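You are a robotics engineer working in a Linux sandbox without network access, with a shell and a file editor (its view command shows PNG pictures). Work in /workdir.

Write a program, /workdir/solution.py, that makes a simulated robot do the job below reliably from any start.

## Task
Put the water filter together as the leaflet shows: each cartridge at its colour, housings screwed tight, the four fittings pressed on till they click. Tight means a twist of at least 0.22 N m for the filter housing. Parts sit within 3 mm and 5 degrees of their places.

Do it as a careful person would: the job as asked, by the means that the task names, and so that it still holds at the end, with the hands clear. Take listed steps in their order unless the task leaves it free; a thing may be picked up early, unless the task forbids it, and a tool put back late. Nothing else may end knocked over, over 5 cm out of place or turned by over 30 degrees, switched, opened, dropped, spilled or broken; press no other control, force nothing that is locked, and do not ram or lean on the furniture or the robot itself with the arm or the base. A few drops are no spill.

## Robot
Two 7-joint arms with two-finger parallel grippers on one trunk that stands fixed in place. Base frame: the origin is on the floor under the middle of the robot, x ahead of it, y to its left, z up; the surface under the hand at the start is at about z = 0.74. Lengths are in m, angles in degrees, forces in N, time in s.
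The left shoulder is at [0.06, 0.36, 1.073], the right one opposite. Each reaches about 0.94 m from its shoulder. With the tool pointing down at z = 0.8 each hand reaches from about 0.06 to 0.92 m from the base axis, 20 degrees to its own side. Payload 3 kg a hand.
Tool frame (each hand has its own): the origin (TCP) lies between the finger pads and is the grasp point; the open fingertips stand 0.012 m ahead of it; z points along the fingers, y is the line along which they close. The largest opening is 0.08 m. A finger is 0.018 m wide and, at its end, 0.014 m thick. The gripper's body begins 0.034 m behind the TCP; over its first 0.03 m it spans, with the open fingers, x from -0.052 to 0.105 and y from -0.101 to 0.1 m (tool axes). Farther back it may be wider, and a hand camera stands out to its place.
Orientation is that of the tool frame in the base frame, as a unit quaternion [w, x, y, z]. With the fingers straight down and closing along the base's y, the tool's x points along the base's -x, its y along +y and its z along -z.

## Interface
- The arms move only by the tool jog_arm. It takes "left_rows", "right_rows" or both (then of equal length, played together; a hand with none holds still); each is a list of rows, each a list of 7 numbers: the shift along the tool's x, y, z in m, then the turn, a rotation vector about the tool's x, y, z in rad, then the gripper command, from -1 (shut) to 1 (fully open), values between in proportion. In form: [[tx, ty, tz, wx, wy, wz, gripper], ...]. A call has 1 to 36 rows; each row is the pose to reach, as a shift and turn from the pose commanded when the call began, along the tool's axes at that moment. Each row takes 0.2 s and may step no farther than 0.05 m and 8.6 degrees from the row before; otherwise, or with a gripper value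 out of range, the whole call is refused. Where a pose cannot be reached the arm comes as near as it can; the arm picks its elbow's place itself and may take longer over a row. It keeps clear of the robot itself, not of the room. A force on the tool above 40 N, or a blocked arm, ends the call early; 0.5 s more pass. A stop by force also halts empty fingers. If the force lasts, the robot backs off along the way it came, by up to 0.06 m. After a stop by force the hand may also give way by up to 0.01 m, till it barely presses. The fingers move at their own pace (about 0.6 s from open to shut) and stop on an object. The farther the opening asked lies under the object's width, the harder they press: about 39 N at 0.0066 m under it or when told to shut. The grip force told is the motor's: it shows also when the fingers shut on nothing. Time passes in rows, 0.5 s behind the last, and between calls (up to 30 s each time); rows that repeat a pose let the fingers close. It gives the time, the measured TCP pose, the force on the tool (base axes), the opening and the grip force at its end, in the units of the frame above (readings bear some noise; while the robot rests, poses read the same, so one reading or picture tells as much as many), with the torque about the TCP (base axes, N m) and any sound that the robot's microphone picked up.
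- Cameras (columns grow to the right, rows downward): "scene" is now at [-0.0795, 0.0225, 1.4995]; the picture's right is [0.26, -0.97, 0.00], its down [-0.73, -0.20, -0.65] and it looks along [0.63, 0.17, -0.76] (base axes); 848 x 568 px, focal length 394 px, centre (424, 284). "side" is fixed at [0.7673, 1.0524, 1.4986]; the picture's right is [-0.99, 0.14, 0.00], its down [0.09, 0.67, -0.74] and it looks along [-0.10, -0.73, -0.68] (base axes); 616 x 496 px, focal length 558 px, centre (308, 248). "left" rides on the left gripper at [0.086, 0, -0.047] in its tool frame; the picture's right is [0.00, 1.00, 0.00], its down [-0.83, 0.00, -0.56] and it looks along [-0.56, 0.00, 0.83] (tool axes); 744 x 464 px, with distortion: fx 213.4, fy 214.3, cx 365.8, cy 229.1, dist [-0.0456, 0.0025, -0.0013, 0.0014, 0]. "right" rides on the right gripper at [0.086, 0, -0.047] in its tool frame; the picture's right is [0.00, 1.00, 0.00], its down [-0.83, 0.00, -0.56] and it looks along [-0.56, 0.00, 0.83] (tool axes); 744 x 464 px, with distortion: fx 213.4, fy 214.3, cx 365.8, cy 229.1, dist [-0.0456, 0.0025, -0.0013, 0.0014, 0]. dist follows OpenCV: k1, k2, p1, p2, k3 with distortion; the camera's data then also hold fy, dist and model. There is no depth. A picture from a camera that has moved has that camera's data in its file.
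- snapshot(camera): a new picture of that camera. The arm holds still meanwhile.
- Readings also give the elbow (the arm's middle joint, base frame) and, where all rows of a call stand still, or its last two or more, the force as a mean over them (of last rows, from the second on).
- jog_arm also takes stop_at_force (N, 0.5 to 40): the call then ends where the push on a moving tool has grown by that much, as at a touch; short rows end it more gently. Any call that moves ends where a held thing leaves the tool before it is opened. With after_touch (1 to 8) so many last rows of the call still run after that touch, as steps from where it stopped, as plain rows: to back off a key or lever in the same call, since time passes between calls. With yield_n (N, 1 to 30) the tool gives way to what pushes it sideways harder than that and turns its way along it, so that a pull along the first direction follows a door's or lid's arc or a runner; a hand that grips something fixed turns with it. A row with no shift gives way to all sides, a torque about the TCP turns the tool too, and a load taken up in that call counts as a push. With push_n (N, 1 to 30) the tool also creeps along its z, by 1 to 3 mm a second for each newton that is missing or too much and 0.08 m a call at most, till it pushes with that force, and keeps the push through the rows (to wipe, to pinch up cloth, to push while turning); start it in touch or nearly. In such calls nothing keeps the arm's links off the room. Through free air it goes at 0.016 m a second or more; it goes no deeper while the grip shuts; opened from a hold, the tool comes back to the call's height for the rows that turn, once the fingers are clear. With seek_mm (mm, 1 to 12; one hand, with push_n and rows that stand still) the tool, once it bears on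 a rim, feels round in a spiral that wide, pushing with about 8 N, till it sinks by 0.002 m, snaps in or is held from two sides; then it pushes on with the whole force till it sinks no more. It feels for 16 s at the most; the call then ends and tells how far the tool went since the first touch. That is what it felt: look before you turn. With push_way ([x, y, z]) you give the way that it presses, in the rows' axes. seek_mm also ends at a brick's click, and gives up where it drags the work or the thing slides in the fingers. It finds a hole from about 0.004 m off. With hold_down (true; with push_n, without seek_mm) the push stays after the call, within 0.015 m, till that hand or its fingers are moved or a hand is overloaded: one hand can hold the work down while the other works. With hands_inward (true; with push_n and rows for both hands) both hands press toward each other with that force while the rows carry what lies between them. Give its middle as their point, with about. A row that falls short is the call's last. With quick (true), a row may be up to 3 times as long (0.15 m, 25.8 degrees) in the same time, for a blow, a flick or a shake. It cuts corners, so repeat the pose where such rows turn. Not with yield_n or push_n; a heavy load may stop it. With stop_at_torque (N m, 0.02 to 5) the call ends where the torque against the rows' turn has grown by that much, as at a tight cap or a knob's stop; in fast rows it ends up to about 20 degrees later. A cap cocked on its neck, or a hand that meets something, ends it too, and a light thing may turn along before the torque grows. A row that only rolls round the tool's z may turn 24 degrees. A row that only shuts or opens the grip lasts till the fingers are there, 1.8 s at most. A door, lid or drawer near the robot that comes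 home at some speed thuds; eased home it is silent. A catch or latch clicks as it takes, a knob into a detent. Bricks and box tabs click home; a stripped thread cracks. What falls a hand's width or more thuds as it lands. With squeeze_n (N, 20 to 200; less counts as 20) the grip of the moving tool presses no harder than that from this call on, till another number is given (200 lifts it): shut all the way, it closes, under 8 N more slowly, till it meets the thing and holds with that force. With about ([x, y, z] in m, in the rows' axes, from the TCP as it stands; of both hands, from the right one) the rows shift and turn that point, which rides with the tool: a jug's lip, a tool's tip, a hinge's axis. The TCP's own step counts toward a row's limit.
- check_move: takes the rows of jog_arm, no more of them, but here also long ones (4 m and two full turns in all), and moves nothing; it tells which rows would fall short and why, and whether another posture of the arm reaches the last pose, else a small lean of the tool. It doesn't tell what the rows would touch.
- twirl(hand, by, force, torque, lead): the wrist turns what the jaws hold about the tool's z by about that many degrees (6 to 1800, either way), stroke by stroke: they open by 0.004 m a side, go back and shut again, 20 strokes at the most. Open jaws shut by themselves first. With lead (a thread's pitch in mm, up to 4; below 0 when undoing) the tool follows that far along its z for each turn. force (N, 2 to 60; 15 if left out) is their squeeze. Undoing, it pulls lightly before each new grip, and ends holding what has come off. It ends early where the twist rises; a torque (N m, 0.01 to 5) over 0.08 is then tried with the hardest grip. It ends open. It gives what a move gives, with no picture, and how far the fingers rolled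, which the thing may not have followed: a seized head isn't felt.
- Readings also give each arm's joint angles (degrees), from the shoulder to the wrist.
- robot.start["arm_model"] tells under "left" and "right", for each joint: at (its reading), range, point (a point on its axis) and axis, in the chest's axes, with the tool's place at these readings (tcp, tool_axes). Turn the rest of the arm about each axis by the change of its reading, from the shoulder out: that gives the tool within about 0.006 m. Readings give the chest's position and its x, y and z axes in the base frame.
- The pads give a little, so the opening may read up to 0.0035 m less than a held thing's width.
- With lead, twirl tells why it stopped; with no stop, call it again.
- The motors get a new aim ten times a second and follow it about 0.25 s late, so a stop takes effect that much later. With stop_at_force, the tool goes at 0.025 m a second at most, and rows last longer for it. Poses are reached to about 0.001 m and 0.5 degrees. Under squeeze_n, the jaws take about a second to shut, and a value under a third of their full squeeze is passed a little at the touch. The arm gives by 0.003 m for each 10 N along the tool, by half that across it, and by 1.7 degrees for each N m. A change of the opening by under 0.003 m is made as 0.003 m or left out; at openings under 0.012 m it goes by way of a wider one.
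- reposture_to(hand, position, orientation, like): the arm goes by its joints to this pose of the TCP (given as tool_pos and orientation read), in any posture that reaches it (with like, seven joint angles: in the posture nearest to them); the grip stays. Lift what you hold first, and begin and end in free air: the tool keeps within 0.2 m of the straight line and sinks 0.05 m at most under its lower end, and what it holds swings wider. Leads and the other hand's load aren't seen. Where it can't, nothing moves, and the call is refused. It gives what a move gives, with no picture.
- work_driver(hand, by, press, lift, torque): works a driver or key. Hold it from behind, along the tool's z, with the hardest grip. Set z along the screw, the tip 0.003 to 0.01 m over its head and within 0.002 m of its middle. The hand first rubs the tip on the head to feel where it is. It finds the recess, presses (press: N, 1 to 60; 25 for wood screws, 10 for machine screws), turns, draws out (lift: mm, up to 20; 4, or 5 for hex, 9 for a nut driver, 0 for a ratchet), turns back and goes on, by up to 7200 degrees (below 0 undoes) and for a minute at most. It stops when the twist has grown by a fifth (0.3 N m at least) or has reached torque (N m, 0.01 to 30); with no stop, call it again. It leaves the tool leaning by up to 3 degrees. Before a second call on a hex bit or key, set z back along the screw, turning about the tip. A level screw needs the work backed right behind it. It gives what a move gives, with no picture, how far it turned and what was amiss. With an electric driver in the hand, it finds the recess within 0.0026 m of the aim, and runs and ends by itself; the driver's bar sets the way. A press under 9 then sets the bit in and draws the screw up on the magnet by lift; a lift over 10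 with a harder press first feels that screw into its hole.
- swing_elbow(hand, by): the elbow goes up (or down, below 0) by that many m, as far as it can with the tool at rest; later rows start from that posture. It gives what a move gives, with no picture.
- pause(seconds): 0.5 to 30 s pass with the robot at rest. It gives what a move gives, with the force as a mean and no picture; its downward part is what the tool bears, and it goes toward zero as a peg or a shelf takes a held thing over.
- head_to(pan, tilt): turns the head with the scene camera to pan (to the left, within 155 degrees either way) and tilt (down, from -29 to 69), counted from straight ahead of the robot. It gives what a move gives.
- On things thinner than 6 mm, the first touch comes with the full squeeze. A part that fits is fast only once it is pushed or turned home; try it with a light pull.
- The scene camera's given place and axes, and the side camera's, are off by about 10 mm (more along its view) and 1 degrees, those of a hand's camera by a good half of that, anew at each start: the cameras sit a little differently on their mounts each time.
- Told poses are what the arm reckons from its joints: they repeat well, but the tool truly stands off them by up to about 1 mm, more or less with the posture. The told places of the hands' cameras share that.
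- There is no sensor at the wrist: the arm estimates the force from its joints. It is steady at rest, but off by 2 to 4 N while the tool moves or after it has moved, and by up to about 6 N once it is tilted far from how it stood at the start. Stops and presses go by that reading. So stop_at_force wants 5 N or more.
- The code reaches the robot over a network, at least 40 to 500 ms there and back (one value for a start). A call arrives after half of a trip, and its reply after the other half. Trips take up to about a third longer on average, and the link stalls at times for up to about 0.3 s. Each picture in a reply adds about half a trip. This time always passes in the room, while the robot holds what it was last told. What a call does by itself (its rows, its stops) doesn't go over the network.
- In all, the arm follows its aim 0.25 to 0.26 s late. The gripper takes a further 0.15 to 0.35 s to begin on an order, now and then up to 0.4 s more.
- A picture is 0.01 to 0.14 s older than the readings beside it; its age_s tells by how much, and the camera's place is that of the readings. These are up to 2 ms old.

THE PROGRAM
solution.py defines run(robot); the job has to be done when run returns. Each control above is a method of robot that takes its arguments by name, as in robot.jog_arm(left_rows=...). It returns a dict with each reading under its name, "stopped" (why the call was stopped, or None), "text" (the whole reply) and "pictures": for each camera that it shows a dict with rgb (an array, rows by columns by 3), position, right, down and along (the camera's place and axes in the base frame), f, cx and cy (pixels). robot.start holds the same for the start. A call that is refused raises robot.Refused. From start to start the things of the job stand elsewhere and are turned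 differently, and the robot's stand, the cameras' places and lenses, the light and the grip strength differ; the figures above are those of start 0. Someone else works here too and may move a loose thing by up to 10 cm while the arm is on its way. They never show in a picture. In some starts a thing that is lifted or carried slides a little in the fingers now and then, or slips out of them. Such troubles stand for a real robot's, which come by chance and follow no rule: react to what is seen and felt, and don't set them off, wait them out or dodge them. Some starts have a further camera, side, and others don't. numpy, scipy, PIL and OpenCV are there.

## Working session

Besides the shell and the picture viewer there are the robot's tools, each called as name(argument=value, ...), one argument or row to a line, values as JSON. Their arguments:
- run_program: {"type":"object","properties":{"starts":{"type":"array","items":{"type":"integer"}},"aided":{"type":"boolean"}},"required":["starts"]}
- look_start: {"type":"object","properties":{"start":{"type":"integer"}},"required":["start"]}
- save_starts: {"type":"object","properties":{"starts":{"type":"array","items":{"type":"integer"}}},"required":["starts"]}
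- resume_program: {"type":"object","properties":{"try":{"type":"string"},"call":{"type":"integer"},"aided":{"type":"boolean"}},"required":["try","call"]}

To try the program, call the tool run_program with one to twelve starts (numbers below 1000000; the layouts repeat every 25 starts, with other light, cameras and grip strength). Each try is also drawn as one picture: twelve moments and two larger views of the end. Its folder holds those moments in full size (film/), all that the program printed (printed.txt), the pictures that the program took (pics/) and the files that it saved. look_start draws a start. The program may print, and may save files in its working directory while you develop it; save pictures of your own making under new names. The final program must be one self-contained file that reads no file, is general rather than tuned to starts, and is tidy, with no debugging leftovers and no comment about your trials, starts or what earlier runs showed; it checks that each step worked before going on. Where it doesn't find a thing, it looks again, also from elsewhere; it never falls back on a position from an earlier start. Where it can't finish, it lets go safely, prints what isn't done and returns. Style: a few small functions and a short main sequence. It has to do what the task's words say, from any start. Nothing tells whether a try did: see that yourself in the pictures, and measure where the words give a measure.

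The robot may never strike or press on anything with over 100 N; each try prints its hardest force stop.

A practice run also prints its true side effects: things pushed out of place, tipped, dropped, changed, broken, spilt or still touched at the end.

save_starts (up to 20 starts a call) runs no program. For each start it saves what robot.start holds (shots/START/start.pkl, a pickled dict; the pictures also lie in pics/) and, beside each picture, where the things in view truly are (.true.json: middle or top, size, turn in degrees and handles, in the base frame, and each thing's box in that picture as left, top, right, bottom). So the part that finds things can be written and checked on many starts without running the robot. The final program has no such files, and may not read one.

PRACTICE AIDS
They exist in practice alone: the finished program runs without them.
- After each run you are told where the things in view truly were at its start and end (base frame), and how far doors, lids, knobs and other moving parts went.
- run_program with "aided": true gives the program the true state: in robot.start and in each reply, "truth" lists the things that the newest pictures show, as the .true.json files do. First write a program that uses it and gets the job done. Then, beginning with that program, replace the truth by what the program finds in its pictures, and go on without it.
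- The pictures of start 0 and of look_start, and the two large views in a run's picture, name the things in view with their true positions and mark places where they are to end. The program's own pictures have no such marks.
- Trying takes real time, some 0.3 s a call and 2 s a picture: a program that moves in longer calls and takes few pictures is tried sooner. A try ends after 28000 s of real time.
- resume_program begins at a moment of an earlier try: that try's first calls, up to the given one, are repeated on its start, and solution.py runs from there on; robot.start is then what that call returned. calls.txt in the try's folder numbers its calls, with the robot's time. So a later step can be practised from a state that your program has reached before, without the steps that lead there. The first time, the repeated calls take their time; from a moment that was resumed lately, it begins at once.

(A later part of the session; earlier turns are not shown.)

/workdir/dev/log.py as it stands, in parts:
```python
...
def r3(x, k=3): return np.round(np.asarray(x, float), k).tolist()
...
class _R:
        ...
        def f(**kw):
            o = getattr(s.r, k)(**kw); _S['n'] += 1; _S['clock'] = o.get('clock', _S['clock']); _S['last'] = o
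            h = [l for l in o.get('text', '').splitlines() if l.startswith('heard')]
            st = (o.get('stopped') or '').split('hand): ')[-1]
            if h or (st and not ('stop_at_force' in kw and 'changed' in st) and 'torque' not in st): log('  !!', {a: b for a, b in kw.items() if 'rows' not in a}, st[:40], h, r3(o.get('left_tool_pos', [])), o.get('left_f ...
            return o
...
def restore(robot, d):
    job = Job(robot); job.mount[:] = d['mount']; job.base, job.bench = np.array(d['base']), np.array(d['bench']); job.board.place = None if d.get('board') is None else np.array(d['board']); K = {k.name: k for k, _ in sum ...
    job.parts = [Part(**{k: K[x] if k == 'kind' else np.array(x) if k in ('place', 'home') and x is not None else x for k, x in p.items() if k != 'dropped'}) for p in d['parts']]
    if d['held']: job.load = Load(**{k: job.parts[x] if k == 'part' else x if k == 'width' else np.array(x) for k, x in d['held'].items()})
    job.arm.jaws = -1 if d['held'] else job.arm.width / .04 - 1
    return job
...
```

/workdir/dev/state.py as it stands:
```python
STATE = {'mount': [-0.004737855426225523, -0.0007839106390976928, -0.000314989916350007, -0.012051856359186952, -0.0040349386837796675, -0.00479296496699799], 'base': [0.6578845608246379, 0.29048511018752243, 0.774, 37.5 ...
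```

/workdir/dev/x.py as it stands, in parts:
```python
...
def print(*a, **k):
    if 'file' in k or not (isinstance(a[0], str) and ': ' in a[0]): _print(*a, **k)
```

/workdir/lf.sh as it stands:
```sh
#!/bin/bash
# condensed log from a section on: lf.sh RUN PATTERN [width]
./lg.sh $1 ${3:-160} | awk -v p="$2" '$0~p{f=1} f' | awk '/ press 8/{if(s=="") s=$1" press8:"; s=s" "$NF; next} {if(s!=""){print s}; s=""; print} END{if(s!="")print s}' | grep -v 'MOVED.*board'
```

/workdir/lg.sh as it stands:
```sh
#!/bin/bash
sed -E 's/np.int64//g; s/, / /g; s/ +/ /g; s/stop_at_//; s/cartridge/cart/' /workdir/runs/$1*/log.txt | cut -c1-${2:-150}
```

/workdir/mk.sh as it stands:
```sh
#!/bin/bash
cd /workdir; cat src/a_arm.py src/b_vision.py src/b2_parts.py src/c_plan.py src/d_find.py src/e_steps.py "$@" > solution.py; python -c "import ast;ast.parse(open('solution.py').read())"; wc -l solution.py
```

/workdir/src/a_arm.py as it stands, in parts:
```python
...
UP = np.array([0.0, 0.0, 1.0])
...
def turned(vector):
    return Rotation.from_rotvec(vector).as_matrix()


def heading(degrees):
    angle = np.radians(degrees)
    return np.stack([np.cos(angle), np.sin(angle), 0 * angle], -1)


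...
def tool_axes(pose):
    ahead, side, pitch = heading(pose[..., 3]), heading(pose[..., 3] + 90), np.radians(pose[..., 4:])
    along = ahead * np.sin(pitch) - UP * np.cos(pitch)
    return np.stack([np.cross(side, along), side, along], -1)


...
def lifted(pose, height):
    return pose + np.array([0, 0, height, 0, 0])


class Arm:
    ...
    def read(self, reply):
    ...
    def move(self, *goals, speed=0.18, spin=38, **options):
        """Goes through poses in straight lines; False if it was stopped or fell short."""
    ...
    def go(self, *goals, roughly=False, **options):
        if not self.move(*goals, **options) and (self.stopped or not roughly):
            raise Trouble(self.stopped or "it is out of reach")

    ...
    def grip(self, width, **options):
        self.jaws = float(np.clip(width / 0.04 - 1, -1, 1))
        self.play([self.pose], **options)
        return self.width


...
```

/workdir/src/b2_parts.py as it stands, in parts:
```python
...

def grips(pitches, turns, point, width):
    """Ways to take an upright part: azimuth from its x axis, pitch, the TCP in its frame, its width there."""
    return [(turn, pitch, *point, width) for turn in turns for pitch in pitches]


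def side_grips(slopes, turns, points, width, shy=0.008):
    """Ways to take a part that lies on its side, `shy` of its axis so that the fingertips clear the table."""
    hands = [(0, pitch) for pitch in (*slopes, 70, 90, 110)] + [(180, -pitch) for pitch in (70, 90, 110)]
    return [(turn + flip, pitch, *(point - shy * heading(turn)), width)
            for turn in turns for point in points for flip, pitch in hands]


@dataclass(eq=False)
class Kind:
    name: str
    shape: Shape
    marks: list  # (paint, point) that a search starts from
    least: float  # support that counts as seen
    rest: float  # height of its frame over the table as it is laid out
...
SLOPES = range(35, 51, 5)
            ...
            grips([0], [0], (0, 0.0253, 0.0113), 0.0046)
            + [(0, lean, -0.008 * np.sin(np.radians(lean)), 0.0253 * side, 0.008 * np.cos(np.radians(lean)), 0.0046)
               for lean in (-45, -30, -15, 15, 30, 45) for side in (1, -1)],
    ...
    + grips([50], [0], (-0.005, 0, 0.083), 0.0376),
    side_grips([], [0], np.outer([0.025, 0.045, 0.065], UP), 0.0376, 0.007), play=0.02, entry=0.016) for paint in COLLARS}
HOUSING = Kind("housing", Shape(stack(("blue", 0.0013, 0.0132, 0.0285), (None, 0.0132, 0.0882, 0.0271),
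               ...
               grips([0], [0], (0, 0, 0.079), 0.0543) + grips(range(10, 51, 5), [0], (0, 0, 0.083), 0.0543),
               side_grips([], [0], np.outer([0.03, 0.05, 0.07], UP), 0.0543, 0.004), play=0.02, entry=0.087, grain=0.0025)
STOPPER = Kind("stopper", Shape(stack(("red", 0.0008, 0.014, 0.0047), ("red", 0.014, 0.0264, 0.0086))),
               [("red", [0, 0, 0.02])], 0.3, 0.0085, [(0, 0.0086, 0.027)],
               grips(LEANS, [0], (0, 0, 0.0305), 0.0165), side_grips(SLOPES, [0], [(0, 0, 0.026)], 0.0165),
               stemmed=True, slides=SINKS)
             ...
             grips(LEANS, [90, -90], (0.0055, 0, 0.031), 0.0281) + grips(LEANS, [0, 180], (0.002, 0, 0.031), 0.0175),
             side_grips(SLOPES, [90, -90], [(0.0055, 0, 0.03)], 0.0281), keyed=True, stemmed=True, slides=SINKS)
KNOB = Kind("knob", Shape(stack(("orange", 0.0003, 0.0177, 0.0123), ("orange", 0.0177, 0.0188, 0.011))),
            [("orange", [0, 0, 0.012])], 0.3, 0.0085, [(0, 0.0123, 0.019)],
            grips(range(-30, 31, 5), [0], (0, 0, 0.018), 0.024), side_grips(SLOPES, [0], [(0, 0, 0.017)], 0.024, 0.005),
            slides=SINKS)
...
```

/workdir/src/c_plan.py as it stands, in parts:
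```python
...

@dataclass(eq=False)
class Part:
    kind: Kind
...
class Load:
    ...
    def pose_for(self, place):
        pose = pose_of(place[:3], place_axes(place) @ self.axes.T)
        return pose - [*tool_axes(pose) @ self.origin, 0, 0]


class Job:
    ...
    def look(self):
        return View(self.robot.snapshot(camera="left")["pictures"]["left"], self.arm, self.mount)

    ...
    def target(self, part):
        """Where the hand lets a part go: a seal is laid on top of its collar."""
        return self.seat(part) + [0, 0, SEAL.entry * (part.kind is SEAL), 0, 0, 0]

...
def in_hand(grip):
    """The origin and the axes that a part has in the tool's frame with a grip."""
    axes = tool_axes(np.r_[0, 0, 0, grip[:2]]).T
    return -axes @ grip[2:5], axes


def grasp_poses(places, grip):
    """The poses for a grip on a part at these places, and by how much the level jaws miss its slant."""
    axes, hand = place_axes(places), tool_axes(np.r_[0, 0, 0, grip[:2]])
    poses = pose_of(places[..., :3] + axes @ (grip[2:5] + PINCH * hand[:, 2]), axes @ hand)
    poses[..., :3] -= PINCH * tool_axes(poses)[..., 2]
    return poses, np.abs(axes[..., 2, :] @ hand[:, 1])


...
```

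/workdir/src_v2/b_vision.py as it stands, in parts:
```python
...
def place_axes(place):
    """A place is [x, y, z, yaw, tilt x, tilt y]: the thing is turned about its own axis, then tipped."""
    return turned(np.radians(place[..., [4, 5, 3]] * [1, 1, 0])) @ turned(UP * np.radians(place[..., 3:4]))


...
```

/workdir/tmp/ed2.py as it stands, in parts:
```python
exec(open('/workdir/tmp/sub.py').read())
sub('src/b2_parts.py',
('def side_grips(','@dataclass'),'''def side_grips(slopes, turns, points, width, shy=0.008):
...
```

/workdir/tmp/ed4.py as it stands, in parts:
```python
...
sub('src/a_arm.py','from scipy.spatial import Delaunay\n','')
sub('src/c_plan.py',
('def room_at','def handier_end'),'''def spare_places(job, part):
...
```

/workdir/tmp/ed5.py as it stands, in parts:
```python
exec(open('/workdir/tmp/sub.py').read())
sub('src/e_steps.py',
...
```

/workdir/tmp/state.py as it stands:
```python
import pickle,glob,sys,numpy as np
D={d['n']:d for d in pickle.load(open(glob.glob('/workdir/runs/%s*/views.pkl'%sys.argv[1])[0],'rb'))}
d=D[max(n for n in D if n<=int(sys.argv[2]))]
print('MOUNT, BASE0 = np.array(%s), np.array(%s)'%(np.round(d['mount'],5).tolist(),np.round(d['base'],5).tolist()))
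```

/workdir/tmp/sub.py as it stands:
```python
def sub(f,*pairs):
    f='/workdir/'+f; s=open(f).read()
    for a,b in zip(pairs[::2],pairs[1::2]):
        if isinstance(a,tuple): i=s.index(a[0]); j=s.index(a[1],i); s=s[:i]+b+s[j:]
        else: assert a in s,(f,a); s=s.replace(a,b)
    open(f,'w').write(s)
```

View /workdir/tmp/a.png

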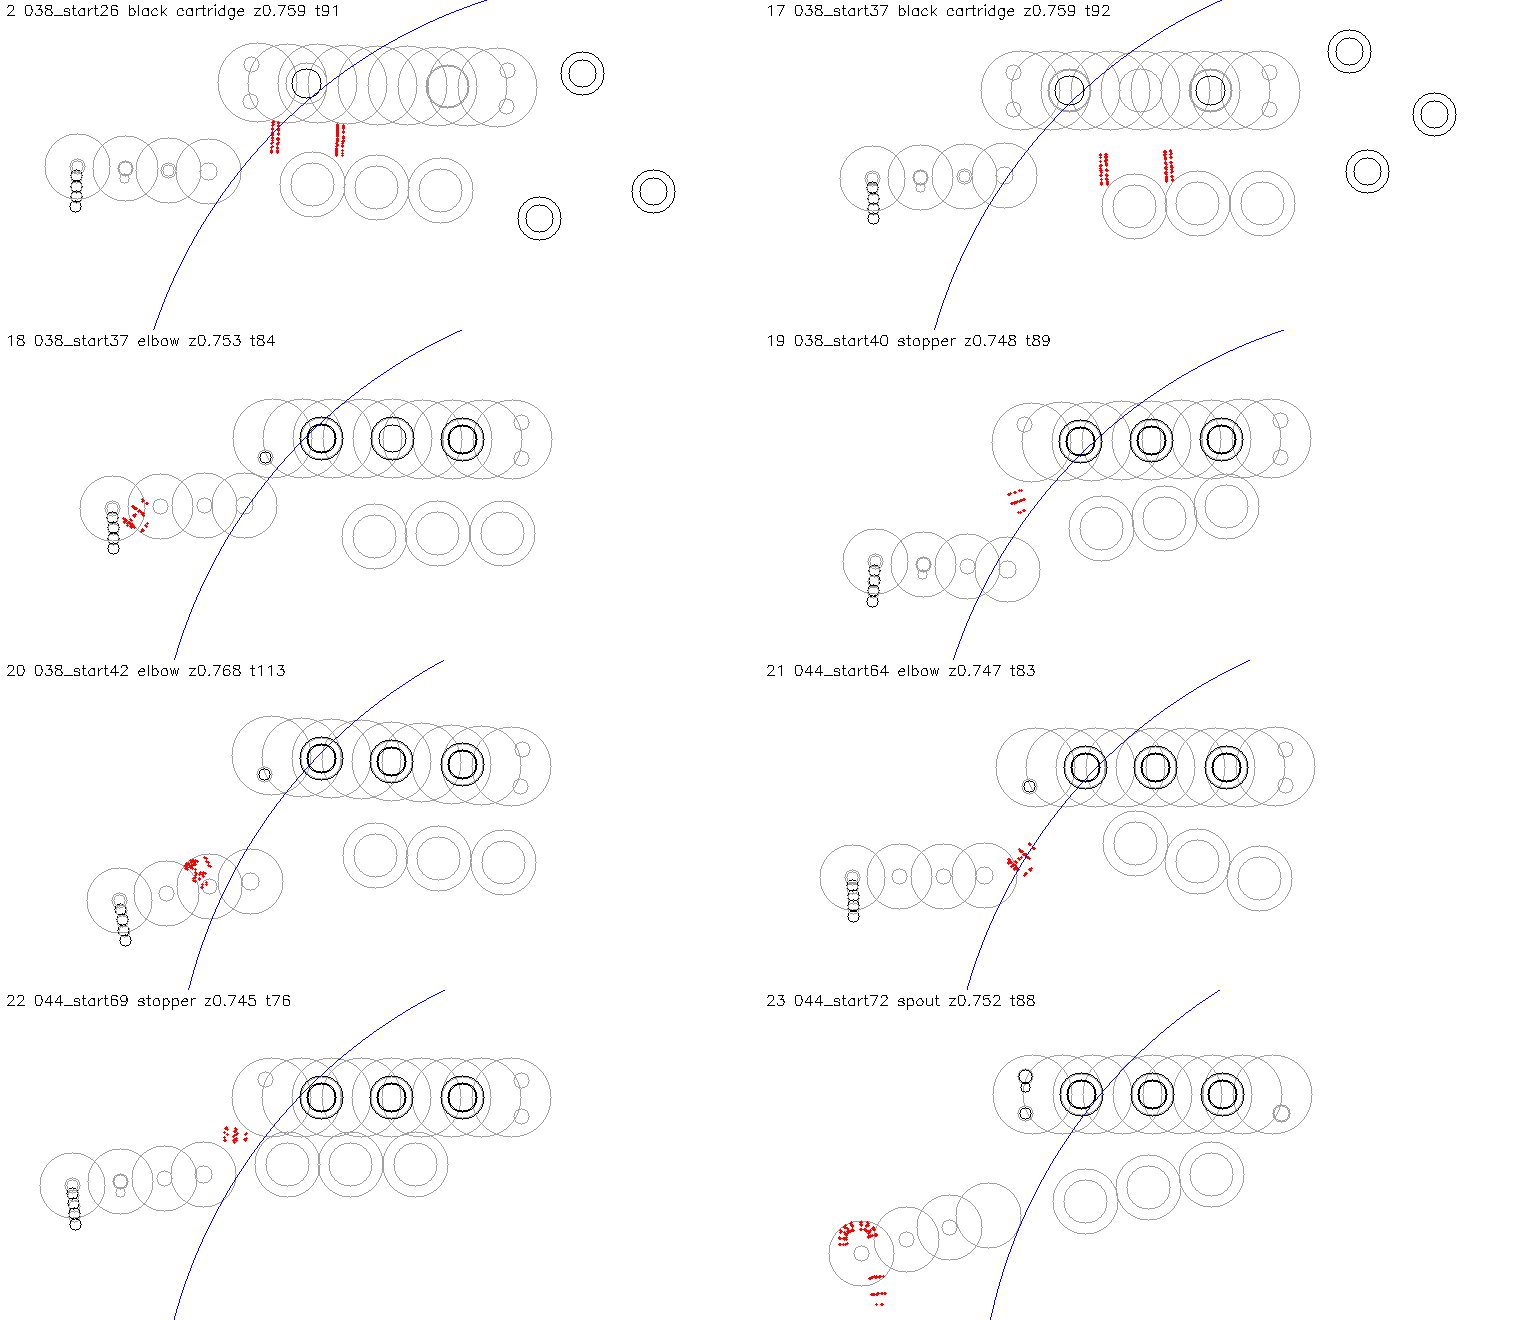

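View /workdir/start0/pics/000_scene.png

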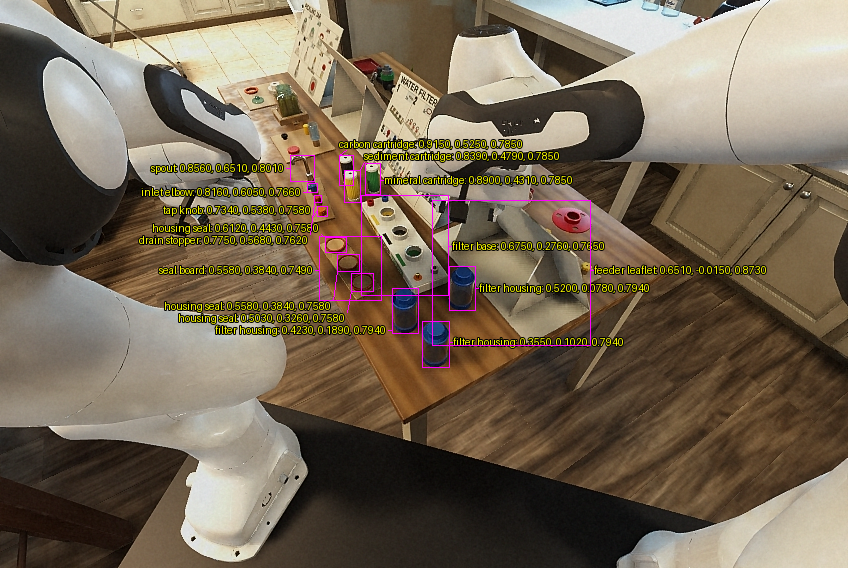

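```bash
cd /workdir; cp -r src src_v3; cat tmp/sub.py; cat > tmp/e1.py <<'E'
exec(open('tmp/sub.py').read())
sub('src/b2_parts.py',
 ('def grips(pitches','@dataclass(eq=False)\nclass Kind'),
'''def grips(pitches, turns, point, width):
    """Ways to take an upright part: azimuth from its x axis, pitch, the TCP in its frame, its width there, roll."""
    return [(turn, pitch, *point, width, 0) for turn in turns for pitch in pitches]


def side_grips(slopes, turns, points, width, shies=(0.008,)):
    """Ways to take a part that lies on its side, shy of its axis so that the fingertips clear what it lies on."""
    hands = [(0, pitch) for pitch in (*slopes, 70, 90, 110)] + [(180, -pitch) for pitch in (70, 90, 110)]
    return [(turn + flip, pitch, *(point - shy * heading(turn)), width, 0)
            for turn in turns for point in points for shy in shies for flip, pitch in hands]


def end_grips(turns, length):
    """Ways to take a short lying part by its two ends."""
    return [(turn, 90, *(length / 2 * UP - 0.008 * heading(turn)), length, roll) for turn in turns for roll in (90, -90)]


''',
 "(0, lean, -0.008 * np.sin(np.radians(lean)), 0.0253 * side, 0.008 * np.cos(np.radians(lean)), 0.0046)",
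 "(0, lean, -0.008 * np.sin(np.radians(lean)), 0.0253 * side, 0.008 * np.cos(np.radians(lean)), 0.0046, 0)",
 "0.0376, 0.007)", "0.0376, [0.007])", "0.0543, 0.004)", "0.0543, [0.004])",
 "side_grips(SLOPES, [0], [(0, 0, 0.026)], 0.0165),", "side_grips(SLOPES, [0], [(0, 0, 0.026)], 0.0165) + end_grips([0], 0.027),",
 "[(0.0055, 0, 0.03)], 0.0281), keyed", "[(0.0055, 0, 0.03)], 0.0281) + end_grips([60, 90, 120, -60, -90, -120], 0.036),\n             keyed",
 "0.024, 0.005),", "0.024, [0.005]) + end_grips([0], 0.019),")
sub('src/c_plan.py',
 "    axes = tool_axes(np.r_[0, 0, 0, grip[:2]]).T\n", "    axes = (tool_axes(np.r_[0, 0, 0, grip[:2]]) @ turned(UP * np.radians(grip[6]))).T\n",
 "axes, hand = place_axes(places), tool_axes(np.r_[0, 0, 0, grip[:2]])", "axes, hand = place_axes(places), in_hand(grip)[1].T")
E
python tmp/e1.py; sed -n 1,12p src/b2_parts.py >/dev/null; grep -n "class Kind" -B3 src/b2_parts.py; python tmp/nr2.py 18 19 20 21 22 23 2 17 2>&1 | cut -c1-220
```

```text
def sub(f,*pairs):
    f='/workdir/'+f; s=open(f).read()
    for a,b in zip(pairs[::2],pairs[1::2]):
        if isinstance(a,tuple): i=s.index(a[0]); j=s.index(a[1],i); s=s[:i]+b+s[j:]
        else: assert a in s,(f,a); s=s.replace(a,b)
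    open(f,'w').write(s)
38-
39-
40-@dataclass(eq=False)
41:class Kind:
18 elbow pick {} seat pitches [np.float64(35.0), np.float64(-35.0)] spots 180
      [-90.      50.       0.0055] [-261.  -34.] body,link,finger,spare [ -6. -16.  -7.   3.] roll 124
      [-90.      50.       0.0055] [-261.  -34.] body,link,finger,spare [ -7. -12.  -7.   6.] roll 124
      [-90.      90.       0.0055] [-261.    6.] body,link,finger,spare [-7.  2. -8. 43.] roll 124
      [-60.     90.     -0.004] [ 10. -23.] body,link,finger,spare [ -7.  -3.  -6. -49.] roll 36
      [-60.     90.     -0.004] [-170.   23.] body,link,finger,spare [ -7.  -3.  -6. -49.] roll -144
      [-90.  90.  -0.] [10.  8.] body,link,finger,spare [-6.  6. -6. 61.] roll 36
      [-90.  90.  -0.] [-170.   -8.] body,link,finger,spare [-6.  6. -6. 61.] roll -144
      [-120.      90.       0.004] [10. 38.] body,link,finger,spare [-12.  40.  -5. 121.] roll 36
      [-120.      90.       0.004] [-170.  -38.] body,link,finger,spare [ -2.  40.  -5. 121.] roll -144
19 stopper pick {} seat pitches [np.float64(45.0), np.float64(50.0)] spots 73
      [ 0. 50.  0.] [-27. -40.] body,link,finger,spare [-24.  10. -17. -15.] roll 11
      [ 0.    50.    -0.008] [-26. -40.] body,link,finger,spare [-26.  17.  -9. -12.] roll 12
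      [ 0.    90.    -0.008] [-27.   2.] body,link,finger,spare [-17.  27.  -5. 122.] roll 11
      [ 0.    90.    -0.008] [-117.   -0.] body,link,finger,spare [  8.  30.  -6. 128.] roll -79
      [ 0.    90.    -0.008] [63.  0.] body,link,finger,spare [  3.  30.  -6. 128.] roll 101
20 elbow pick {} seat pitches [np.float64(25.0), np.float64(30.0)] spots 180
      [90.     90.      0.0055] [-20. -24.] body,link,finger,spare [ 1. 50.  0. 27.] roll 10
21 elbow pick {} seat pitches [np.float64(20.0), np.float64(25.0)] spots 180
      [-90.      50.       0.0055] [ 87. -33.] body,link,finger,spare [-1. 51. -5. 99.] roll 120
      [-90.      50.       0.0055] [ 87. -33.] body,link,finger,spare [  7.  58.  -3. 103.] roll 120
      [-90.      90.       0.0055] [87.  7.] body,link,finger,spare [  4.  44.  -3. 151.] roll 120
      [-60.     90.     -0.004] [ -1. -21.] body,link,finger,spare [ 5. 37. -6. 68.] roll 32
      [-60.     90.     -0.004] [-181.   21.] body,link,finger,spare [ 5. 37. -6. 68.] roll -148
      [-90.  90.  -0.] [-1. 10.] body,link,finger,spare [  6.  58.  -5. 173.] roll 32
      [-90.  90.  -0.] [-181.  -10.] body,link,finger,spare [  6.  58.  -5. 173.] roll -148
      [-120.      90.       0.004] [-1. 40.] body,link,finger,spare [-23.  69.  -8. 221.] roll 32
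      [-120.      90.       0.004] [-181.  -40.] body,link,finger,spare [ 11.  69.  -8. 221.] roll -148
22 stopper pick {} seat pitches [np.float64(45.0), np.float64(50.0)] spots 73
      [ 0. 50.  0.] [ 31. -26.] body,link,finger,spare [ 11.  73. -10.  12.] roll 68
      [ 0.    50.    -0.008] [ 42. -26.] body,link,finger,spare [13. 74. -6. 27.] roll 78
      [ 0.    90.    -0.008] [39. 15.] body,link,finger,spare [ -3.   4.  -5. 146.] roll 76
      [ 0.    90.    -0.008] [-54.   0.] body,link,finger,spare [  2.  26.  -6. 118.] roll -16
      [ 0.    90.    -0.008] [-234.   -0.] body,link,finger,spare [  2.  26.  -6. 118.] roll 164
23 spout pick {} seat pitches [np.float64(45.0), np.float64(50.0)] spots 165
      [-90.  50.  -0.] [-47. -38.] body,link,finger,spare [ 14.  46.  -3. -67.] roll -24
      [-90.  90.  -0.] [-47.   2.] body,link,finger,spare [34. 88. -4. -5.] roll -24
2 black cartridge pick {} seat pitches [np.float64(50.0), np.float64(50.0)] spots 39
      [ 0. 50.  0.] [-133.  -41.] body,link,finger,spare [ -4. -28. -22. 260.] roll -89
      [ 0.    50.    -0.005] [-133.  -41.] body,link,finger,spare [  1. -27. -21. 264.] roll -89
      [ 0.    90.    -0.007] [-133.   -1.] body,link,finger,spare [-13.  13. -20. 171.] roll -92
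      [ 0.    90.    -0.007] [-133.   -1.] body,link,finger,spare [-13.  12. -21. 186.] roll -91
      [ 0.    90.    -0.007] [-133.   -1.] body,link,finger,spare [-14.  16. -21. 200.] roll -90
17 black cartridge pick {} seat pitches [np.float64(50.0), np.float64(50.0)] spots 39
      [ 0. 50.  0.] [-130.  -43.] body,link,finger,spare [-15.   1.  -7. 325.] roll -83
      [ 0.    50.    -0.005] [-131.  -43.] body,link,finger,spare [-15.   1.  -5. 328.] roll -83
      [ 0.    90.    -0.007] [-130.   -2.] body,link,finger,spare [ 12.  55.  -3. 254.] roll -87
      [ 0.    90.    -0.007] [-130.   -2.] body,link,finger,spare [ 20.  66.  -4. 266.] roll -86
      [ 0.    90.    -0.007] [-130.   -2.] body,link,finger,spare [ 19.  54.  -4. 279.] roll -84
```

```bash
cd /workdir; cat > tmp/e1.py <<'E'
exec(open('tmp/sub.py').read())
sub('src/b2_parts.py',
 "shies=(0.008,)", "shies=(0.008, 0.012)",
 "    return [(turn, 90, *(length / 2 * UP - 0.008 * heading(turn)), length, roll) for turn in turns for roll in (90, -90)]",
 "    return [(turn, 90, *(length / 2 * UP - shy * heading(turn)), length, roll)\n            for turn in turns for shy in (0.008, 0.013) for roll in (90, -90)]",
 "0.0376, [0.007]), play=0.02", "0.0376, (0.007, 0.0105)), play=0.016", "0.024, [0.005])", "0.024, (0.005, 0.009))")
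E
python tmp/e1.py;  python tmp/nr2.py 18 19 20 21 22 23 2 17 2>&1 | cut -c1-220
```

```text
18 elbow pick {} seat pitches [np.float64(35.0), np.float64(-35.0)] spots 180
      [-90.      50.       0.0055] [-261.  -34.] body,link,finger,spare [ -6. -16.  -7.   3.] roll 124
      [-90.      50.       0.0055] [-261.  -34.] body,link,finger,spare [ -7. -12.  -7.   6.] roll 124
      [-90.      90.       0.0055] [-261.    6.] body,link,finger,spare [-7.  2. -8. 43.] roll 124
      [-90.      50.       0.0055] [-261.  -34.] body,link,finger,spare [ -7. -10.  -8.   7.] roll 125
      [-90.      90.       0.0055] [-261.    6.] body,link,finger,spare [-6.  6. -6. 44.] roll 125
      [-60.     90.     -0.004] [ 10. -23.] body,link,finger,spare [ -7.  -3.  -6. -49.] roll 36
      [-60.     90.     -0.004] [-170.   23.] body,link,finger,spare [ -7.  -3.  -6. -49.] roll -144
      [-60.      90.      -0.0065] [ 10. -23.] body,link,finger,spare [ -5.   2.  -6. -50.] roll 36
      [-60.      90.      -0.0065] [-170.   23.] body,link,finger,spare [ -5.   2.  -6. -50.] roll -144
      [-90.  90.  -0.] [10.  8.] body,link,finger,spare [-6.  6. -6. 61.] roll 36
      [-90.  90.  -0.] [-170.   -8.] body,link,finger,spare [-6.  6. -6. 61.] roll -144
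      [-90.  90.  -0.] [10.  8.] body,link,finger,spare [-6. 11. -5. 62.] roll 36
      [-90.  90.  -0.] [-170.   -8.] body,link,finger,spare [-6. 11. -5. 62.] roll -144
      [-120.      90.       0.004] [10. 38.] body,link,finger,spare [-12.  40.  -5. 121.] roll 36
      [-120.      90.       0.004] [-170.  -38.] body,link,finger,spare [ -2.  40.  -5. 121.] roll -144
      [-120.       90.        0.0065] [10. 38.] body,link,finger,spare [ -8.  42.  -3. 126.] roll 36
      [-120.       90.        0.0065] [-170.  -38.] body,link,finger,spare [  0.  42.  -3. 126.] roll -144
19 stopper pick {} seat pitches [np.float64(45.0), np.float64(50.0)] spots 73
      [ 0. 50.  0.] [-27. -40.] body,link,finger,spare [-24.  10. -17. -15.] roll 11
      [ 0.    50.    -0.008] [-26. -40.] body,link,finger,spare [-26.  17.  -9. -12.] roll 12
      [ 0.    90.    -0.008] [-27.   2.] body,link,finger,spare [-17.  27.  -5. 122.] roll 11
      [ 0.    50.    -0.012] [-26. -40.] body,link,finger,spare [-25.  20. -10. -11.] roll 12
      [ 0.    90.    -0.012] [-27.   2.] body,link,finger,spare [-14.  30.  -4. 122.] roll 11
      [ 0.    90.    -0.008] [-117.   -0.] body,link,finger,spare [  8.  30.  -6. 128.] roll -79
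      [ 0.    90.    -0.008] [63.  0.] body,link,finger,spare [  3.  30.  -6. 128.] roll 101
      [ 0.    90.    -0.013] [-117.   20.] body,link,finger,spare [13. 76. -6. 83.] roll -79
      [ 0.    90.    -0.013] [ 63. -40.] body,link,finger,spare [ 3. 27. -4. 30.] roll 100
20 elbow pick {(90.0, 90.0, 0.005): 18} seat pitches [np.float64(25.0), np.float64(30.0)] spots 180
   PLAN [90.     90.      0.0055 -0.012   0.03    0.0281  0.    ] [-20. -24.] [  0.368    0.1695   0.7489 150.      77.9423 -45.    ] 38s
21 elbow pick {(-90.0, 40.0, 0.005): 18, (-90.0, 70.0, 0.005): 17, (-90.0, 90.0, 0.005): 15, (90.0, -70.0, 0.005): 17, (90.0, -90.0, 0.005): 13, (-90.0, 90.0, -0.0): 17} seat pitches [np.float64(20.0), np.float64(25.0)] 
   PLAN [ 90.     -90.       0.0055   0.012    0.03     0.0281   0.    ] [-93.  -7.] [  0.3938   0.0757   0.7488 300.      45.     -77.9423] 37s
22 stopper pick {} seat pitches [np.float64(45.0), np.float64(50.0)] spots 73
      [ 0. 50.  0.] [ 31. -26.] body,link,finger,spare [ 11.  73. -10.  12.] roll 68
      [ 0.    50.    -0.008] [ 42. -26.] body,link,finger,spare [13. 74. -6. 27.] roll 78
      [ 0.    90.    -0.008] [39. 15.] body,link,finger,spare [ -3.   4.  -5. 146.] roll 76
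      [ 0.    50.    -0.012] [ 42. -26.] body,link,finger,spare [16. 78. -8. 28.] roll 78
      [ 0.    90.    -0.012] [39. 15.] body,link,finger,spare [  1.   6.  -4. 147.] roll 76
      [ 0.    90.    -0.008] [-54.   0.] body,link,finger,spare [  2.  26.  -6. 118.] roll -16
      [ 0.    90.    -0.008] [-234.   -0.] body,link,finger,spare [  2.  26.  -6. 118.] roll 164
      [ 0.    90.    -0.013] [-54.  31.] body,link,finger,spare [ -1.  63.  -4. 154.] roll -17
      [ 0.    90.    -0.013] [-234.  -41.] body,link,finger,spare [  3.  54.  -4. 158.] roll 163
23 spout pick {} seat pitches [np.float64(45.0), np.float64(50.0)] spots 165
      [-90.  50.  -0.] [-47. -38.] body,link,finger,spare [ 14.  46.  -3. -67.] roll -24
      [-90.  90.  -0.] [-47.   2.] body,link,finger,spare [34. 88. -4. -5.] roll -24
      [-90.  50.  -0.] [-47. -38.] body,link,finger,spare [ 18.  48.  -2. -67.] roll -24
      [-90.  90.  -0.] [-47.   2.] body,link,finger,spare [38. 92. -3. -5.] roll -24
2 black cartridge pick {} seat pitches [np.float64(50.0), np.float64(50.0)] spots 39
      [ 0. 50.  0.] [-133.  -41.] body,link,finger,spare [ -4. -28. -20. 260.] roll -89
      [ 0.    50.    -0.005] [-133.  -41.] body,link,finger,spare [  1. -27. -19. 264.] roll -89
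      [ 0.    90.    -0.007] [-133.   -1.] body,link,finger,spare [-13.  13. -20. 171.] roll -92
      [ 0.     90.     -0.0105] [-133.   -1.] body,link,finger,spare [-13.  15. -17. 172.] roll -92
      [ 0.    90.    -0.007] [-133.   -1.] body,link,finger,spare [-13.  12. -21. 186.] roll -91
      [ 0.     90.     -0.0105] [-133.   -1.] body,link,finger,spare [-13.  14. -17. 186.] roll -91
      [ 0.    90.    -0.007] [-133.   -1.] body,link,finger,spare [-14.  16. -21. 200.] roll -90
      [ 0.     90.     -0.0105] [-133.   -1.] body,link,finger,spare [-14.  17. -17. 200.] roll -90
17 black cartridge pick {(0.0, 90.0, -0.01): 13, (180.0, -90.0, -0.01): 13} seat pitches [np.float64(50.0), np.float64(50.0)] spots 39
   PLAN [180.     -90.      -0.0105   0.       0.025    0.0376   0.    ] [50.  2.] [  0.5592   0.3588   0.7748  90.     -90.       0.    ] 12s
```

```bash
cd /workdir; ./lf.sh 044_start72 '===== spout' 170 | head -24; echo; for r in runs/04[04]*/ runs/03[5-9]*/; do awk '/===== spout/{f=1} f' $r/log.txt 2>/dev/null | grep -h "load SLID" | sed "s|^|${r:5:11} |; s/, / /g" | head -2| cut -c1-170; done
```

```text
 565 922 ===== spout [-0.162 -0.022 0 90] [23.0 43.0 60.0]
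 565 922 plan [180.0 0.0 0.014 0.0 0.098 0.01] pick [-36.0 5.0] False swing 0 0s
 569 930 MOVED tap knob [0.515 0.211 0.784] 149.0 0 from [0.515 0.211 0.811]
 569 930 sight board ok [0.7745 0.5981 0.7480 54 0 0] [0.88] 
 569 930 spout True False [0.8260 0.6688 0.7480 144 -3 -4] [0.47] err [0.9 -0.7 0.4] yaw -0.1 tilt 6
 571 932 sight board ok [0.7746 0.5985 0.7480 54 0 0] [0.87] 
 571 932 spout True False [0.8261 0.6692 0.7480 144 -3 -4] [0.39] err [1.0 -0.3 0.4] yaw -0.1 tilt 6
 576 940 taken 0.0101 0.0101 dz 0.6
 581 950 load ok ([0.35] 'err [0.2 -0.6 -0.2] yaw -0.5 tilt 1') 0.0101 
 581 950 base ok [0.6576 0.291 0.774 37.6008] [0.52] err [-0.6 0.5 0.0] yaw -0.4 tilt 0
 584 954 load SLID ([0.34] 'err [0.8 -0.5 -0.5] yaw -0.5 tilt 1') 0.0101 [0.5454 0.1735 0.8015 128 -2 -2]err [1.6 -0.7 -1.3] yaw -0.5 tilt 1
 584 954 base ok [0.6579 0.2905 0.774 37.5451] [0.67] err [-0.3 0.0 0.0] yaw -0.5 tilt 0
 586 955 load ok ([0.38] 'err [1.3 -0.4 -1.4] yaw -0.5 tilt 2') 0.0101 
 586 955 base ok [0.6576 0.2903 0.774 37.5475] [0.67] err [-0.6 -0.2 0.0] yaw -0.5 tilt 0
588 press8: 11.9 12.1 12.1 12.1 12.0 12.1 11.7 11.8 11.5 11.7 11.7 -1.2
 621 1000 felt at [-3.0 -1.3]
 622 1003 press 33 left -1.6
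 623 1006 press 33 left -1.6
 627 1011 load ok ([0.3] 'err [7.9 -2.9 -4.9] yaw -2.6 tilt 12') 0.0106 
 627 1011 base ok [0.6576 0.2911 0.774 37.5898] [0.53] err [-0.6 0.7 0.0] yaw -0.4 tilt 0
 630 1015 load ok ([0.23] 'err [7.8 -3.4 -4.8] yaw -2.5 tilt 12') 0.0106 
 630 1015 base ok [0.6577 0.2902 0.774 37.5655] [0.59] err [-0.4 -0.2 0.0] yaw -0.4 tilt 0
632 press8: -1.4
 633 1023 press 33 left -1.5

044_start54  604 1096   load SLID ([0.3] 'err [-2.0 2.4 1.9] yaw -0.2 tilt 1') 0.0101 [0.4479 0.2436 0.7643 134 -1 -1]err [-0.1 -0.7 -1.0] yaw -0.2 tilt 1
044_start58  514  979   load SLID ([0.3] 'err [-1.3 1.1 0.2] yaw -0.0 tilt 1') 0.0101 [0.4821 0.2183 0.7624 145 -1 -2]err [-0.3 0.1 -0.3] yaw -0.0 tilt 1
044_start63  518  988   load SLID ([0.29] 'err [0.1 -0.1 -0.1] yaw -0.4 tilt 1') 0.01 [0.4792 0.2631 0.7741 131 -2 -2]err [1.1 -1.6 -1.7] yaw -0.4 tilt 1
044_start66  559  946   load SLID ([0.28] 'err [0.2 -0.8 2.6] yaw -0.3 tilt 2') 0.0099 [0.4633 0.2413 0.7626 135 1 1]err [-1.3 -0.0 3.1] yaw -0.3 tilt 2
044_start66  562  950   load SLID ([0.22] 'err [2.9 -4.4 3.6] yaw 0.4 tilt 1') 0.0099 [0.5486 0.1578 0.8000 135 0 -0]err [-0.4 -0.7 0.9] yaw 0.4 tilt 1
044_start72  584  954   load SLID ([0.34] 'err [0.8 -0.5 -0.5] yaw -0.5 tilt 1') 0.0101 [0.5454 0.1735 0.8015 128 -2 -2]err [1.6 -0.7 -1.3] yaw -0.5 tilt 1
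044_start72  638 1031   load SLID ([0.18] 'err [10.1 -3.1 -6.7] yaw -4.6 tilt 15') 0.011 [0.4783 0.2575 0.7706 127 -9 -7]err [14.0 -8.0 -3.8] yaw -4.6 tilt 15
038_start27 1271 1979   load SLID ([0.09] 'err [-8.8 23.1 -10.7] yaw 14.0 tilt 1') 0.0111 [0.4956 0.2293 0.7782 121 -12 -7]err [-3.2 14.0 -4.2] yaw 14.0 tilt 1
038_start27 1361 2092   load SLID ([0.08] 'err [-5.2 17.0 -0.6] yaw -2.8 tilt 5') 0.0116 [0.4954 0.1781 0.8113 115 -11 -5]err [-1.2 8.8 3.7] yaw -2.8 tilt 5
038_start33 2353 3191   load SLID ([0.16] 'err [-1.3 0.9 0.2] yaw -0.1 tilt 1') 0.0102 [0.4825 0.2211 0.7625 144 -1 -2]err [-0.9 -0.1 -1.2] yaw -0.1 tilt 1
038_start35 1114 1812   load SLID ([0.12] 'err [-2.1 3.1 1.3] yaw -0.2 tilt 1') 0.0099 [0.5391 0.1593 0.7982 134 -2 -2]err [2.5 -1.8 -3.8] yaw -0.2 tilt 1
038_start37 1001 1834   load SLID ([0.17] 'err [-1.3 0.4 -0.0] yaw 0.3 tilt 0') 0.0102 [0.4510 0.2534 0.7747 136 -2 -1]err [-0.2 -0.7 -1.9] yaw 0.3 tilt 0
038_start40  939 1766   load SLID ([0.01] 'err [-1.3 -1.6 -11.1] yaw 108.9 tilt 96') 0.0095 [0.4118 0.1242 0.7874 150 82 -47]err [-1.4 -2.2 -5.1] yaw 108.9 tilt 96
```

```bash
cd /workdir; for r in runs/044*/; do awk '/===== spout/{f=1} f' $r/log.txt | grep -h "plan\|load \|press" | sed "s/, / /g" | head -5 | cut -c10-120 | tr '\n' '|' | sed 's/  */ /g'; echo; done
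```

```text
 plan [180.0 5.0 0.014 0.0 0.098 0.01] pick [-31.0 10.0] False swing 15 0s| load SLID ([0.3] 'err [-2.0 2.4 1.9] yaw -0.2 tilt 1') 0.0101 [0.4479 0.2436 0.7643 134 -1 -1]err [-0.1 -0.7| load ok ([0.29] 'err [0.8 -0.6 -1.2] yaw -0.1 tilt 2') 0.0101 | press 8 left -0.7| press 33 left -6.0|
 plan [180.0 5.0 0.014 0.0 0.098 0.01] pick [-34.0 10.0] False swing 0 0s| load ok ([0.27] 'err [-0.6 0.8 0.4] yaw 0.4 tilt 1') 0.0099 | load ok ([0.29] 'err [-1.2 1.5 0.6] yaw 0.4 tilt 0') 0.0099 | press 8 left 1.4| press 33 left -0.2|
 plan [180.0 0.0 0.014 0.0 0.098 0.01] pick [-51.0 5.0] False swing 0 1s| load SLID ([0.3] 'err [-1.3 1.1 0.2] yaw -0.0 tilt 1') 0.0101 [0.4821 0.2183 0.7624 145 -1 -2]err [-0.3 0.1 | load ok ([0.36] 'err [-0.5 0.1 -0.3] yaw -0.4 tilt 3') 0.0101 | press 8 left 1.3| press 33 left -3.3|
 plan [180.0 0.0 0.014 0.0 0.098 0.01] pick [-45.0 5.0] False swing 0 1s| load SLID ([0.29] 'err [0.1 -0.1 -0.1] yaw -0.4 tilt 1') 0.01 [0.4792 0.2631 0.7741 131 -2 -2]err [1.1 -1.6 | load ok ([0.42] 'err [0.9 -1.0 -2.2] yaw 0.6 tilt 1') 0.01 | press 8 left -0.9| press 33 left -5.5|

 plan [180.0 5.0 0.014 0.0 0.098 0.01] pick [-31.0 10.0] False swing 0 1s| load SLID ([0.28] 'err [0.2 -0.8 2.6] yaw -0.3 tilt 2') 0.0099 [0.4633 0.2413 0.7626 135 1 1]err [-1.3 -0.0 | load SLID ([0.22] 'err [2.9 -4.4 3.6] yaw 0.4 tilt 1') 0.0099 [0.5486 0.1578 0.8000 135 0 -0]err [-0.4 -0.7 | load ok ([0.35] 'err [-0.1 0.2 0.9] yaw -0.1 tilt 1') 0.0099 | press 8 left 1.2|
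 plan [180.0 5.0 0.014 0.0 0.098 0.01] pick [-33.0 10.0] False swing 0 0s| load ok ([0.29] 'err [-1.3 2.0 1.4] yaw -0.1 tilt 0') 0.0099 | load ok ([0.24] 'err [-1.3 1.9 1.0] yaw -0.1 tilt 1') 0.0099 | press 8 left 2.2| press 33 left -0.8|

 plan [180.0 0.0 0.014 0.0 0.098 0.01] pick [-42.0 5.0] False swing 0 1s| load ok ([0.33] 'err [0.1 -0.5 -0.0] yaw 0.3 tilt 1') 0.0101 | load ok ([0.35] 'err [0.1 -0.8 -0.2] yaw 0.3 tilt 1') 0.0101 | press 8 left 0.6| press 33 left -4.2|
 plan [180.0 0.0 0.014 0.0 0.098 0.01] pick [-54.0 5.0] False swing 0 1s| load ok ([0.2] 'err [-0.0 1.4 0.8] yaw -0.4 tilt 0') 0.0101 | load ok ([0.3] 'err [-0.8 1.5 0.7] yaw -0.4 tilt 1') 0.0101 | press 8 left 1.2| press 33 left -7.2|
 plan [180.0 0.0 0.014 0.0 0.098 0.01] pick [-36.0 5.0] False swing 0 0s| load ok ([0.35] 'err [0.2 -0.6 -0.2] yaw -0.5 tilt 1') 0.0101 | load SLID ([0.34] 'err [0.8 -0.5 -0.5] yaw -0.5 tilt 1') 0.0101 [0.5454 0.1735 0.8015 128 -2 -2]err [1.6 -0.| load ok ([0.38] 'err [1.3 -0.4 -1.4] yaw -0.5 tilt 2') 0.0101 | press 8 left 11.9|
 plan [180.0 0.0 0.014 0.0 0.098 0.01] pick [-37.0 5.0] False swing 0 0s| load ok ([0.26] 'err [-1.0 1.2 2.1] yaw -0.1 tilt 2') 0.0099 | load ok ([0.28] 'err [-1.3 0.9 1.8] yaw -0.1 tilt 2') 0.0099 | press 8 left 3.5| press 33 left -4.3|
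```

```bash
cd /workdir; cat runs/046_start72/printed.txt | head -5; head -3 runs/046_start72/calls.txt | cut -c1-200; cat > dev/x6.py <<'E'

def run(robot):
    robot = _R(robot); job = restore(robot, STATE); arm = job.arm
    part = job.load.part
    home = job.load.pose_for(job.target(part)); ah, sd = heading(home[3]), heading(home[3] + 90)
    def show(tag):
        o = _S['last']; f = np.array(o['left_ft_force']); at = r3([(arm.position - home[:3]) @ v * 1000 for v in (ah, sd, UP)], 1)
        arm.go(lifted(arm.pose, .007), speed=.05); arm.go(lifted(home, .022)); job.look()
        t = [t for t in _S['truth'] if t['name'] == 'spout'][0]
        d = (np.array(t['centre']) - arm.position) * 1000
        print(tag, 'hand', at, 'spout', r3([d @ ah, d @ sd, d[2]], 1), t['tilt'], 'F', r3([f @ ah, f @ sd, f[2]], 1))
    arm.go(lifted(home, .022)); show('start')
    for a, s, force, speed in [(-.006, 0, 5, .005)] * 3 + [(0, .006, 5, .005)] * 2 + [(-.006, 0, 8, .012)] * 3 + [(0, .006, 8, .012)] * 2 + [(.006, 0, 8, .012)] * 3:
        pose = home + np.r_[a * ah + s * sd, 0, 0]
        arm.go(lifted(pose, .017), speed=.05)
        arm.move(lifted(pose, .006), speed=speed, stop_at_force=force); show('%.1f %.1f %d %s' % (a * 1000, s * 1000, force, bool(arm.stopped)))
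E
./mk.sh dev/log.py dev/state.py dev/x6.py; grep -o "'held'.*" dev/state.py | cut -c1-400
```

```text
start hand [-0.7, -0.1, 27.5] p -2.6 spout [-5.2, -0.4, -43.7] 2 [19.0, 53.0, 106.0] F [-0.6, 0.6, 0.3] [0.655, 0.288]
0.0 0.0 hand [0.1, 0.6, -0.3] p -2.6 spout [-4.8, 0.5, -43.9] 1 [19.0, 53.0, 106.0] F [-0.3, 0.2, 0.3] [0.655, 0.288]
1 1.4 s jog_arm
2 5.5 s jog_arm
3 8.7 s jog_arm
1575 solution.py
'held': {'part': 12, 'origin': [-0.016701077526078394, 0.0005600021122576422, 0.09856612131120092], 'axes': [[0.9989554923947039, -0.00010278112379734534, 0.04569369377163026], [-0.00010156590709048013, -0.9999999944241006, -2.8916517517260175e-05], [0.04569369648891901, 2.4245392538569065e-05, -0.9989554972636867]], 'width': 0.0101}, 'board': [0.7745534659666609, 0.5984994066276971, 0.748, 53.919
```

resume_program(
  try="044_start72",
  call=586,
  aided=true,
)

```text
start 72: the program ran to its end; ended at 1023 s after 69 calls; force stops 0; side effects: wf spout is still touched; picture: runs/047_start72/film.png
truly, at the start (base frame, m): filter base middle [0.677, 0.284, 0.765], turned -143.0 degrees; housing seal middle [0.641, 0.448, 0.758], turned -131.0 degrees; sediment cartridge middle [0.804, 0.504, 0.785], turned -137.0 degrees; housing seal middle [0.59, 0.387, 0.758], turned -131.0 degrees; carbon cartridge middle [0.903, 0.588, 0.785], turned -144.0 degrees; housing seal middle [0.538, 0.326, 0.758], turned -131.0 degrees; mineral cartridge middle [0.898, 0.416, 0.785], turned -139.0 degrees; filter housing middle [0.522, 0.091, 0.794], turned -134.0 degrees; filter housing middle [0.381, 0.229, 0.794], turned -140.0 degrees; filter housing middle [0.37, 0.055, 0.794], turned -152.0 degrees; spout middle [0.811, 0.681, 0.801], turned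 -126.0 degrees; tap knob middle [0.729, 0.536, 0.758], turned -126.0 degrees; inlet elbow middle [0.786, 0.625, 0.766], turned -126.0 degrees; drain stopper middle [0.758, 0.577, 0.762], turned -126.0 degrees; feeder leaflet middle [0.651, -0.015, 0.873], turned 45.0 degrees; seal board middle [0.59, 0.387, 0.749], turned -130.0 degrees
truly, at the end (base frame, m): filter base middle [0.655, 0.288, 0.765], turned -142.0 degrees; housing seal middle [0.659, 0.291, 0.776], turned -149.0 degrees; sediment cartridge middle [0.729, 0.344, 0.819], turned -167.0 degrees; housing seal middle [0.729, 0.344, 0.776], turned -100.0 degrees; carbon cartridge middle [0.659, 0.29, 0.82], turned -145.0 degrees; housing seal middle [0.589, 0.237, 0.776], turned -122.0 degrees; mineral cartridge middle [0.589, 0.237, 0.819], turned -178.0 degrees; filter housing middle [0.588, 0.237, 0.832], turned 39.0 degrees; filter housing middle [0.728, 0.344, 0.832], turned 62.0 degrees; filter housing middle [0.658, 0.29, 0.832], turned 3.0 degrees; spout middle [0.529, 0.189, 0.853], turned -142.0 degrees; tap knob middle [0.515, 0.211, 0.784], turned 149.0 degrees; inlet elbow middle [0.794, 0.374, 0.792], turned -142.0 degrees; drain stopper middle [0.769, 0.406, 0.788], turned 124.0 degrees; feeder leaflet middle [0.651, -0.015, 0.873], turned 45.0 degrees; seal board middle [0.59, 0.387, 0.749], turned -130.0 degrees
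start hand [-0.6, -0.3, 21.3] spout [-5.8, -0.5, -43.6] 2 F [-0.2, 1.2, 0.2]
-6.0 0.0 5 True hand [-6.0, 0.5, 12.2] spout [-5.8, -0.1, -44.3] 2 F [-0.3, 1.9, 0.7]
-6.0 0.0 5 True hand [-5.9, 0.0, 12.3] spout [-5.3, 0.0, -43.4] 2 F [-1.3, 1.5, 0.1]
-6.0 0.0 5 True hand [-6.1, 0.3, 12.2] spout [-5.0, -0.2, -43.4] 2 F [-1.3, 1.5, 0.5]
0.0 6.0 5 True hand [-0.4, 5.8, 12.3] spout [-5.9, -0.6, -43.4] 2 F [-1.9, 0.8, 0.8]
0.0 6.0 5 True hand [0.0, 5.4, 12.2] spout [-5.9, -0.9, -43.8] 2 F [-0.7, 2.3, 0.5]
-6.0 0.0 8 True hand [-5.9, -0.1, 12.1] spout [-5.9, 0.1, -43.3] 2 F [0.7, 1.5, 2.0]
-6.0 0.0 8 True hand [-5.6, 0.3, 12.5] spout [-6.2, -0.3, -43.0] 3 F [-0.6, 1.1, 0.8]
-6.0 0.0 8 True hand [-5.9, 0.1, 12.0] spout [-6.8, -0.3, -43.5] 3 F [-0.5, 1.4, 0.8]
0.0 6.0 8 True hand [-0.2, 5.7, 12.1] spout [-6.7, -1.2, -43.1] 4 F [-1.1, 0.4, 2.7]
0.0 6.0 8 True hand [0.4, 6.4, 12.0] spout [-6.4, -1.3, -43.0] 4 F [-1.1, 1.1, 1.3]
6.0 0.0 8 True hand [6.0, 0.2, 11.8] spout [-7.2, -1.4, -42.5] 4 F [-0.4, 1.1, 1.0]
6.0 0.0 8 True hand [6.1, 0.0, 12.0] spout [-7.1, -1.6, -43.0] 5 F [-0.8, -0.1, 1.2]
6.0 0.0 8 True hand [6.0, 0.4, 11.6] spout [-7.6, -1.6, -42.5] 5 F [-0.9, 0.7, 1.5]
```

```bash
cd /workdir; grep -h '!!' runs/044*/log.txt | grep -v "snap\|pop\|thud" | sed -E 's/^ *[0-9]+ +[0-9]+ +!! //; s/\[[-0-9., ]*\]//g; s/[0-9.]+$//' | sort | uniq -c | sort -rn | head; ./lg.sh 044_start72 200 | grep -B2 -A1 "passed" | head -40; for r in runs/044*; do echo -n "$(grep -c passed $r/log.txt) "; done
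```

```text
     44 {'stop_at_force': 32} the force on the tool passed its limit a    
      6 {} the held thing left the tool; the comman    
      1 {} the force on the tool passed its limit a    
 79 130 ring [0.7 -0.0 7.1] [10.0 7.0] err [1.1 -0.7 0.1] tilt 13
 82 138 press 32 left 2.7
 86 146 !! {'force': 32} the force on the tool passed its limit a [] [0.756 0.339 0.791] [-2.6 0.2 5.3] 0.0506
 86 146 press 32 left 1.0
--
 108 175 ring [0.6 0.1 12.4] [-4.0 -1.0] err [1.4 -0.8 -0.6] tilt 3
 111 183 press 32 left 2.5
 115 190 !! {'force': 32} the force on the tool passed its limit a [] [0.687 0.286 0.791] [-2.0 2.4 6.2] 0.0504
 115 190 press 32 left 1.1
--
 187 292 load ok ([0.69] 'err [1.4 -0.5 0.0] tilt 0') 0.0374 
 187 292 base ok [0.6851 0.2857 0.774 36.8904] [0.42] err [0.9 0.3 0.0] yaw -0.1 tilt 0
 190 299 !! {'force': 32} the force on the tool passed its limit a [] [0.686 0.285 0.851] [0.5 -0.2 -2.7] 0.0374
 190 299 press 32 left -3.2
--
 560 913 base ok [0.6582 0.2907 0.774 37.4664] [0.65] err [0.0 0.3 0.0] yaw 0.5 tilt 0
 562 917 press 8 left 1.5
 563 920 !! {'force': 33} the force on the tool passed its limit a ['heard: snap'] [0.515 0.211 0.789] [1.9 1.4 1.1] 0.024
 563 920 press 33 left -2.9
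5 5 5 5 2 4 3 3 4 4 4 3 
```

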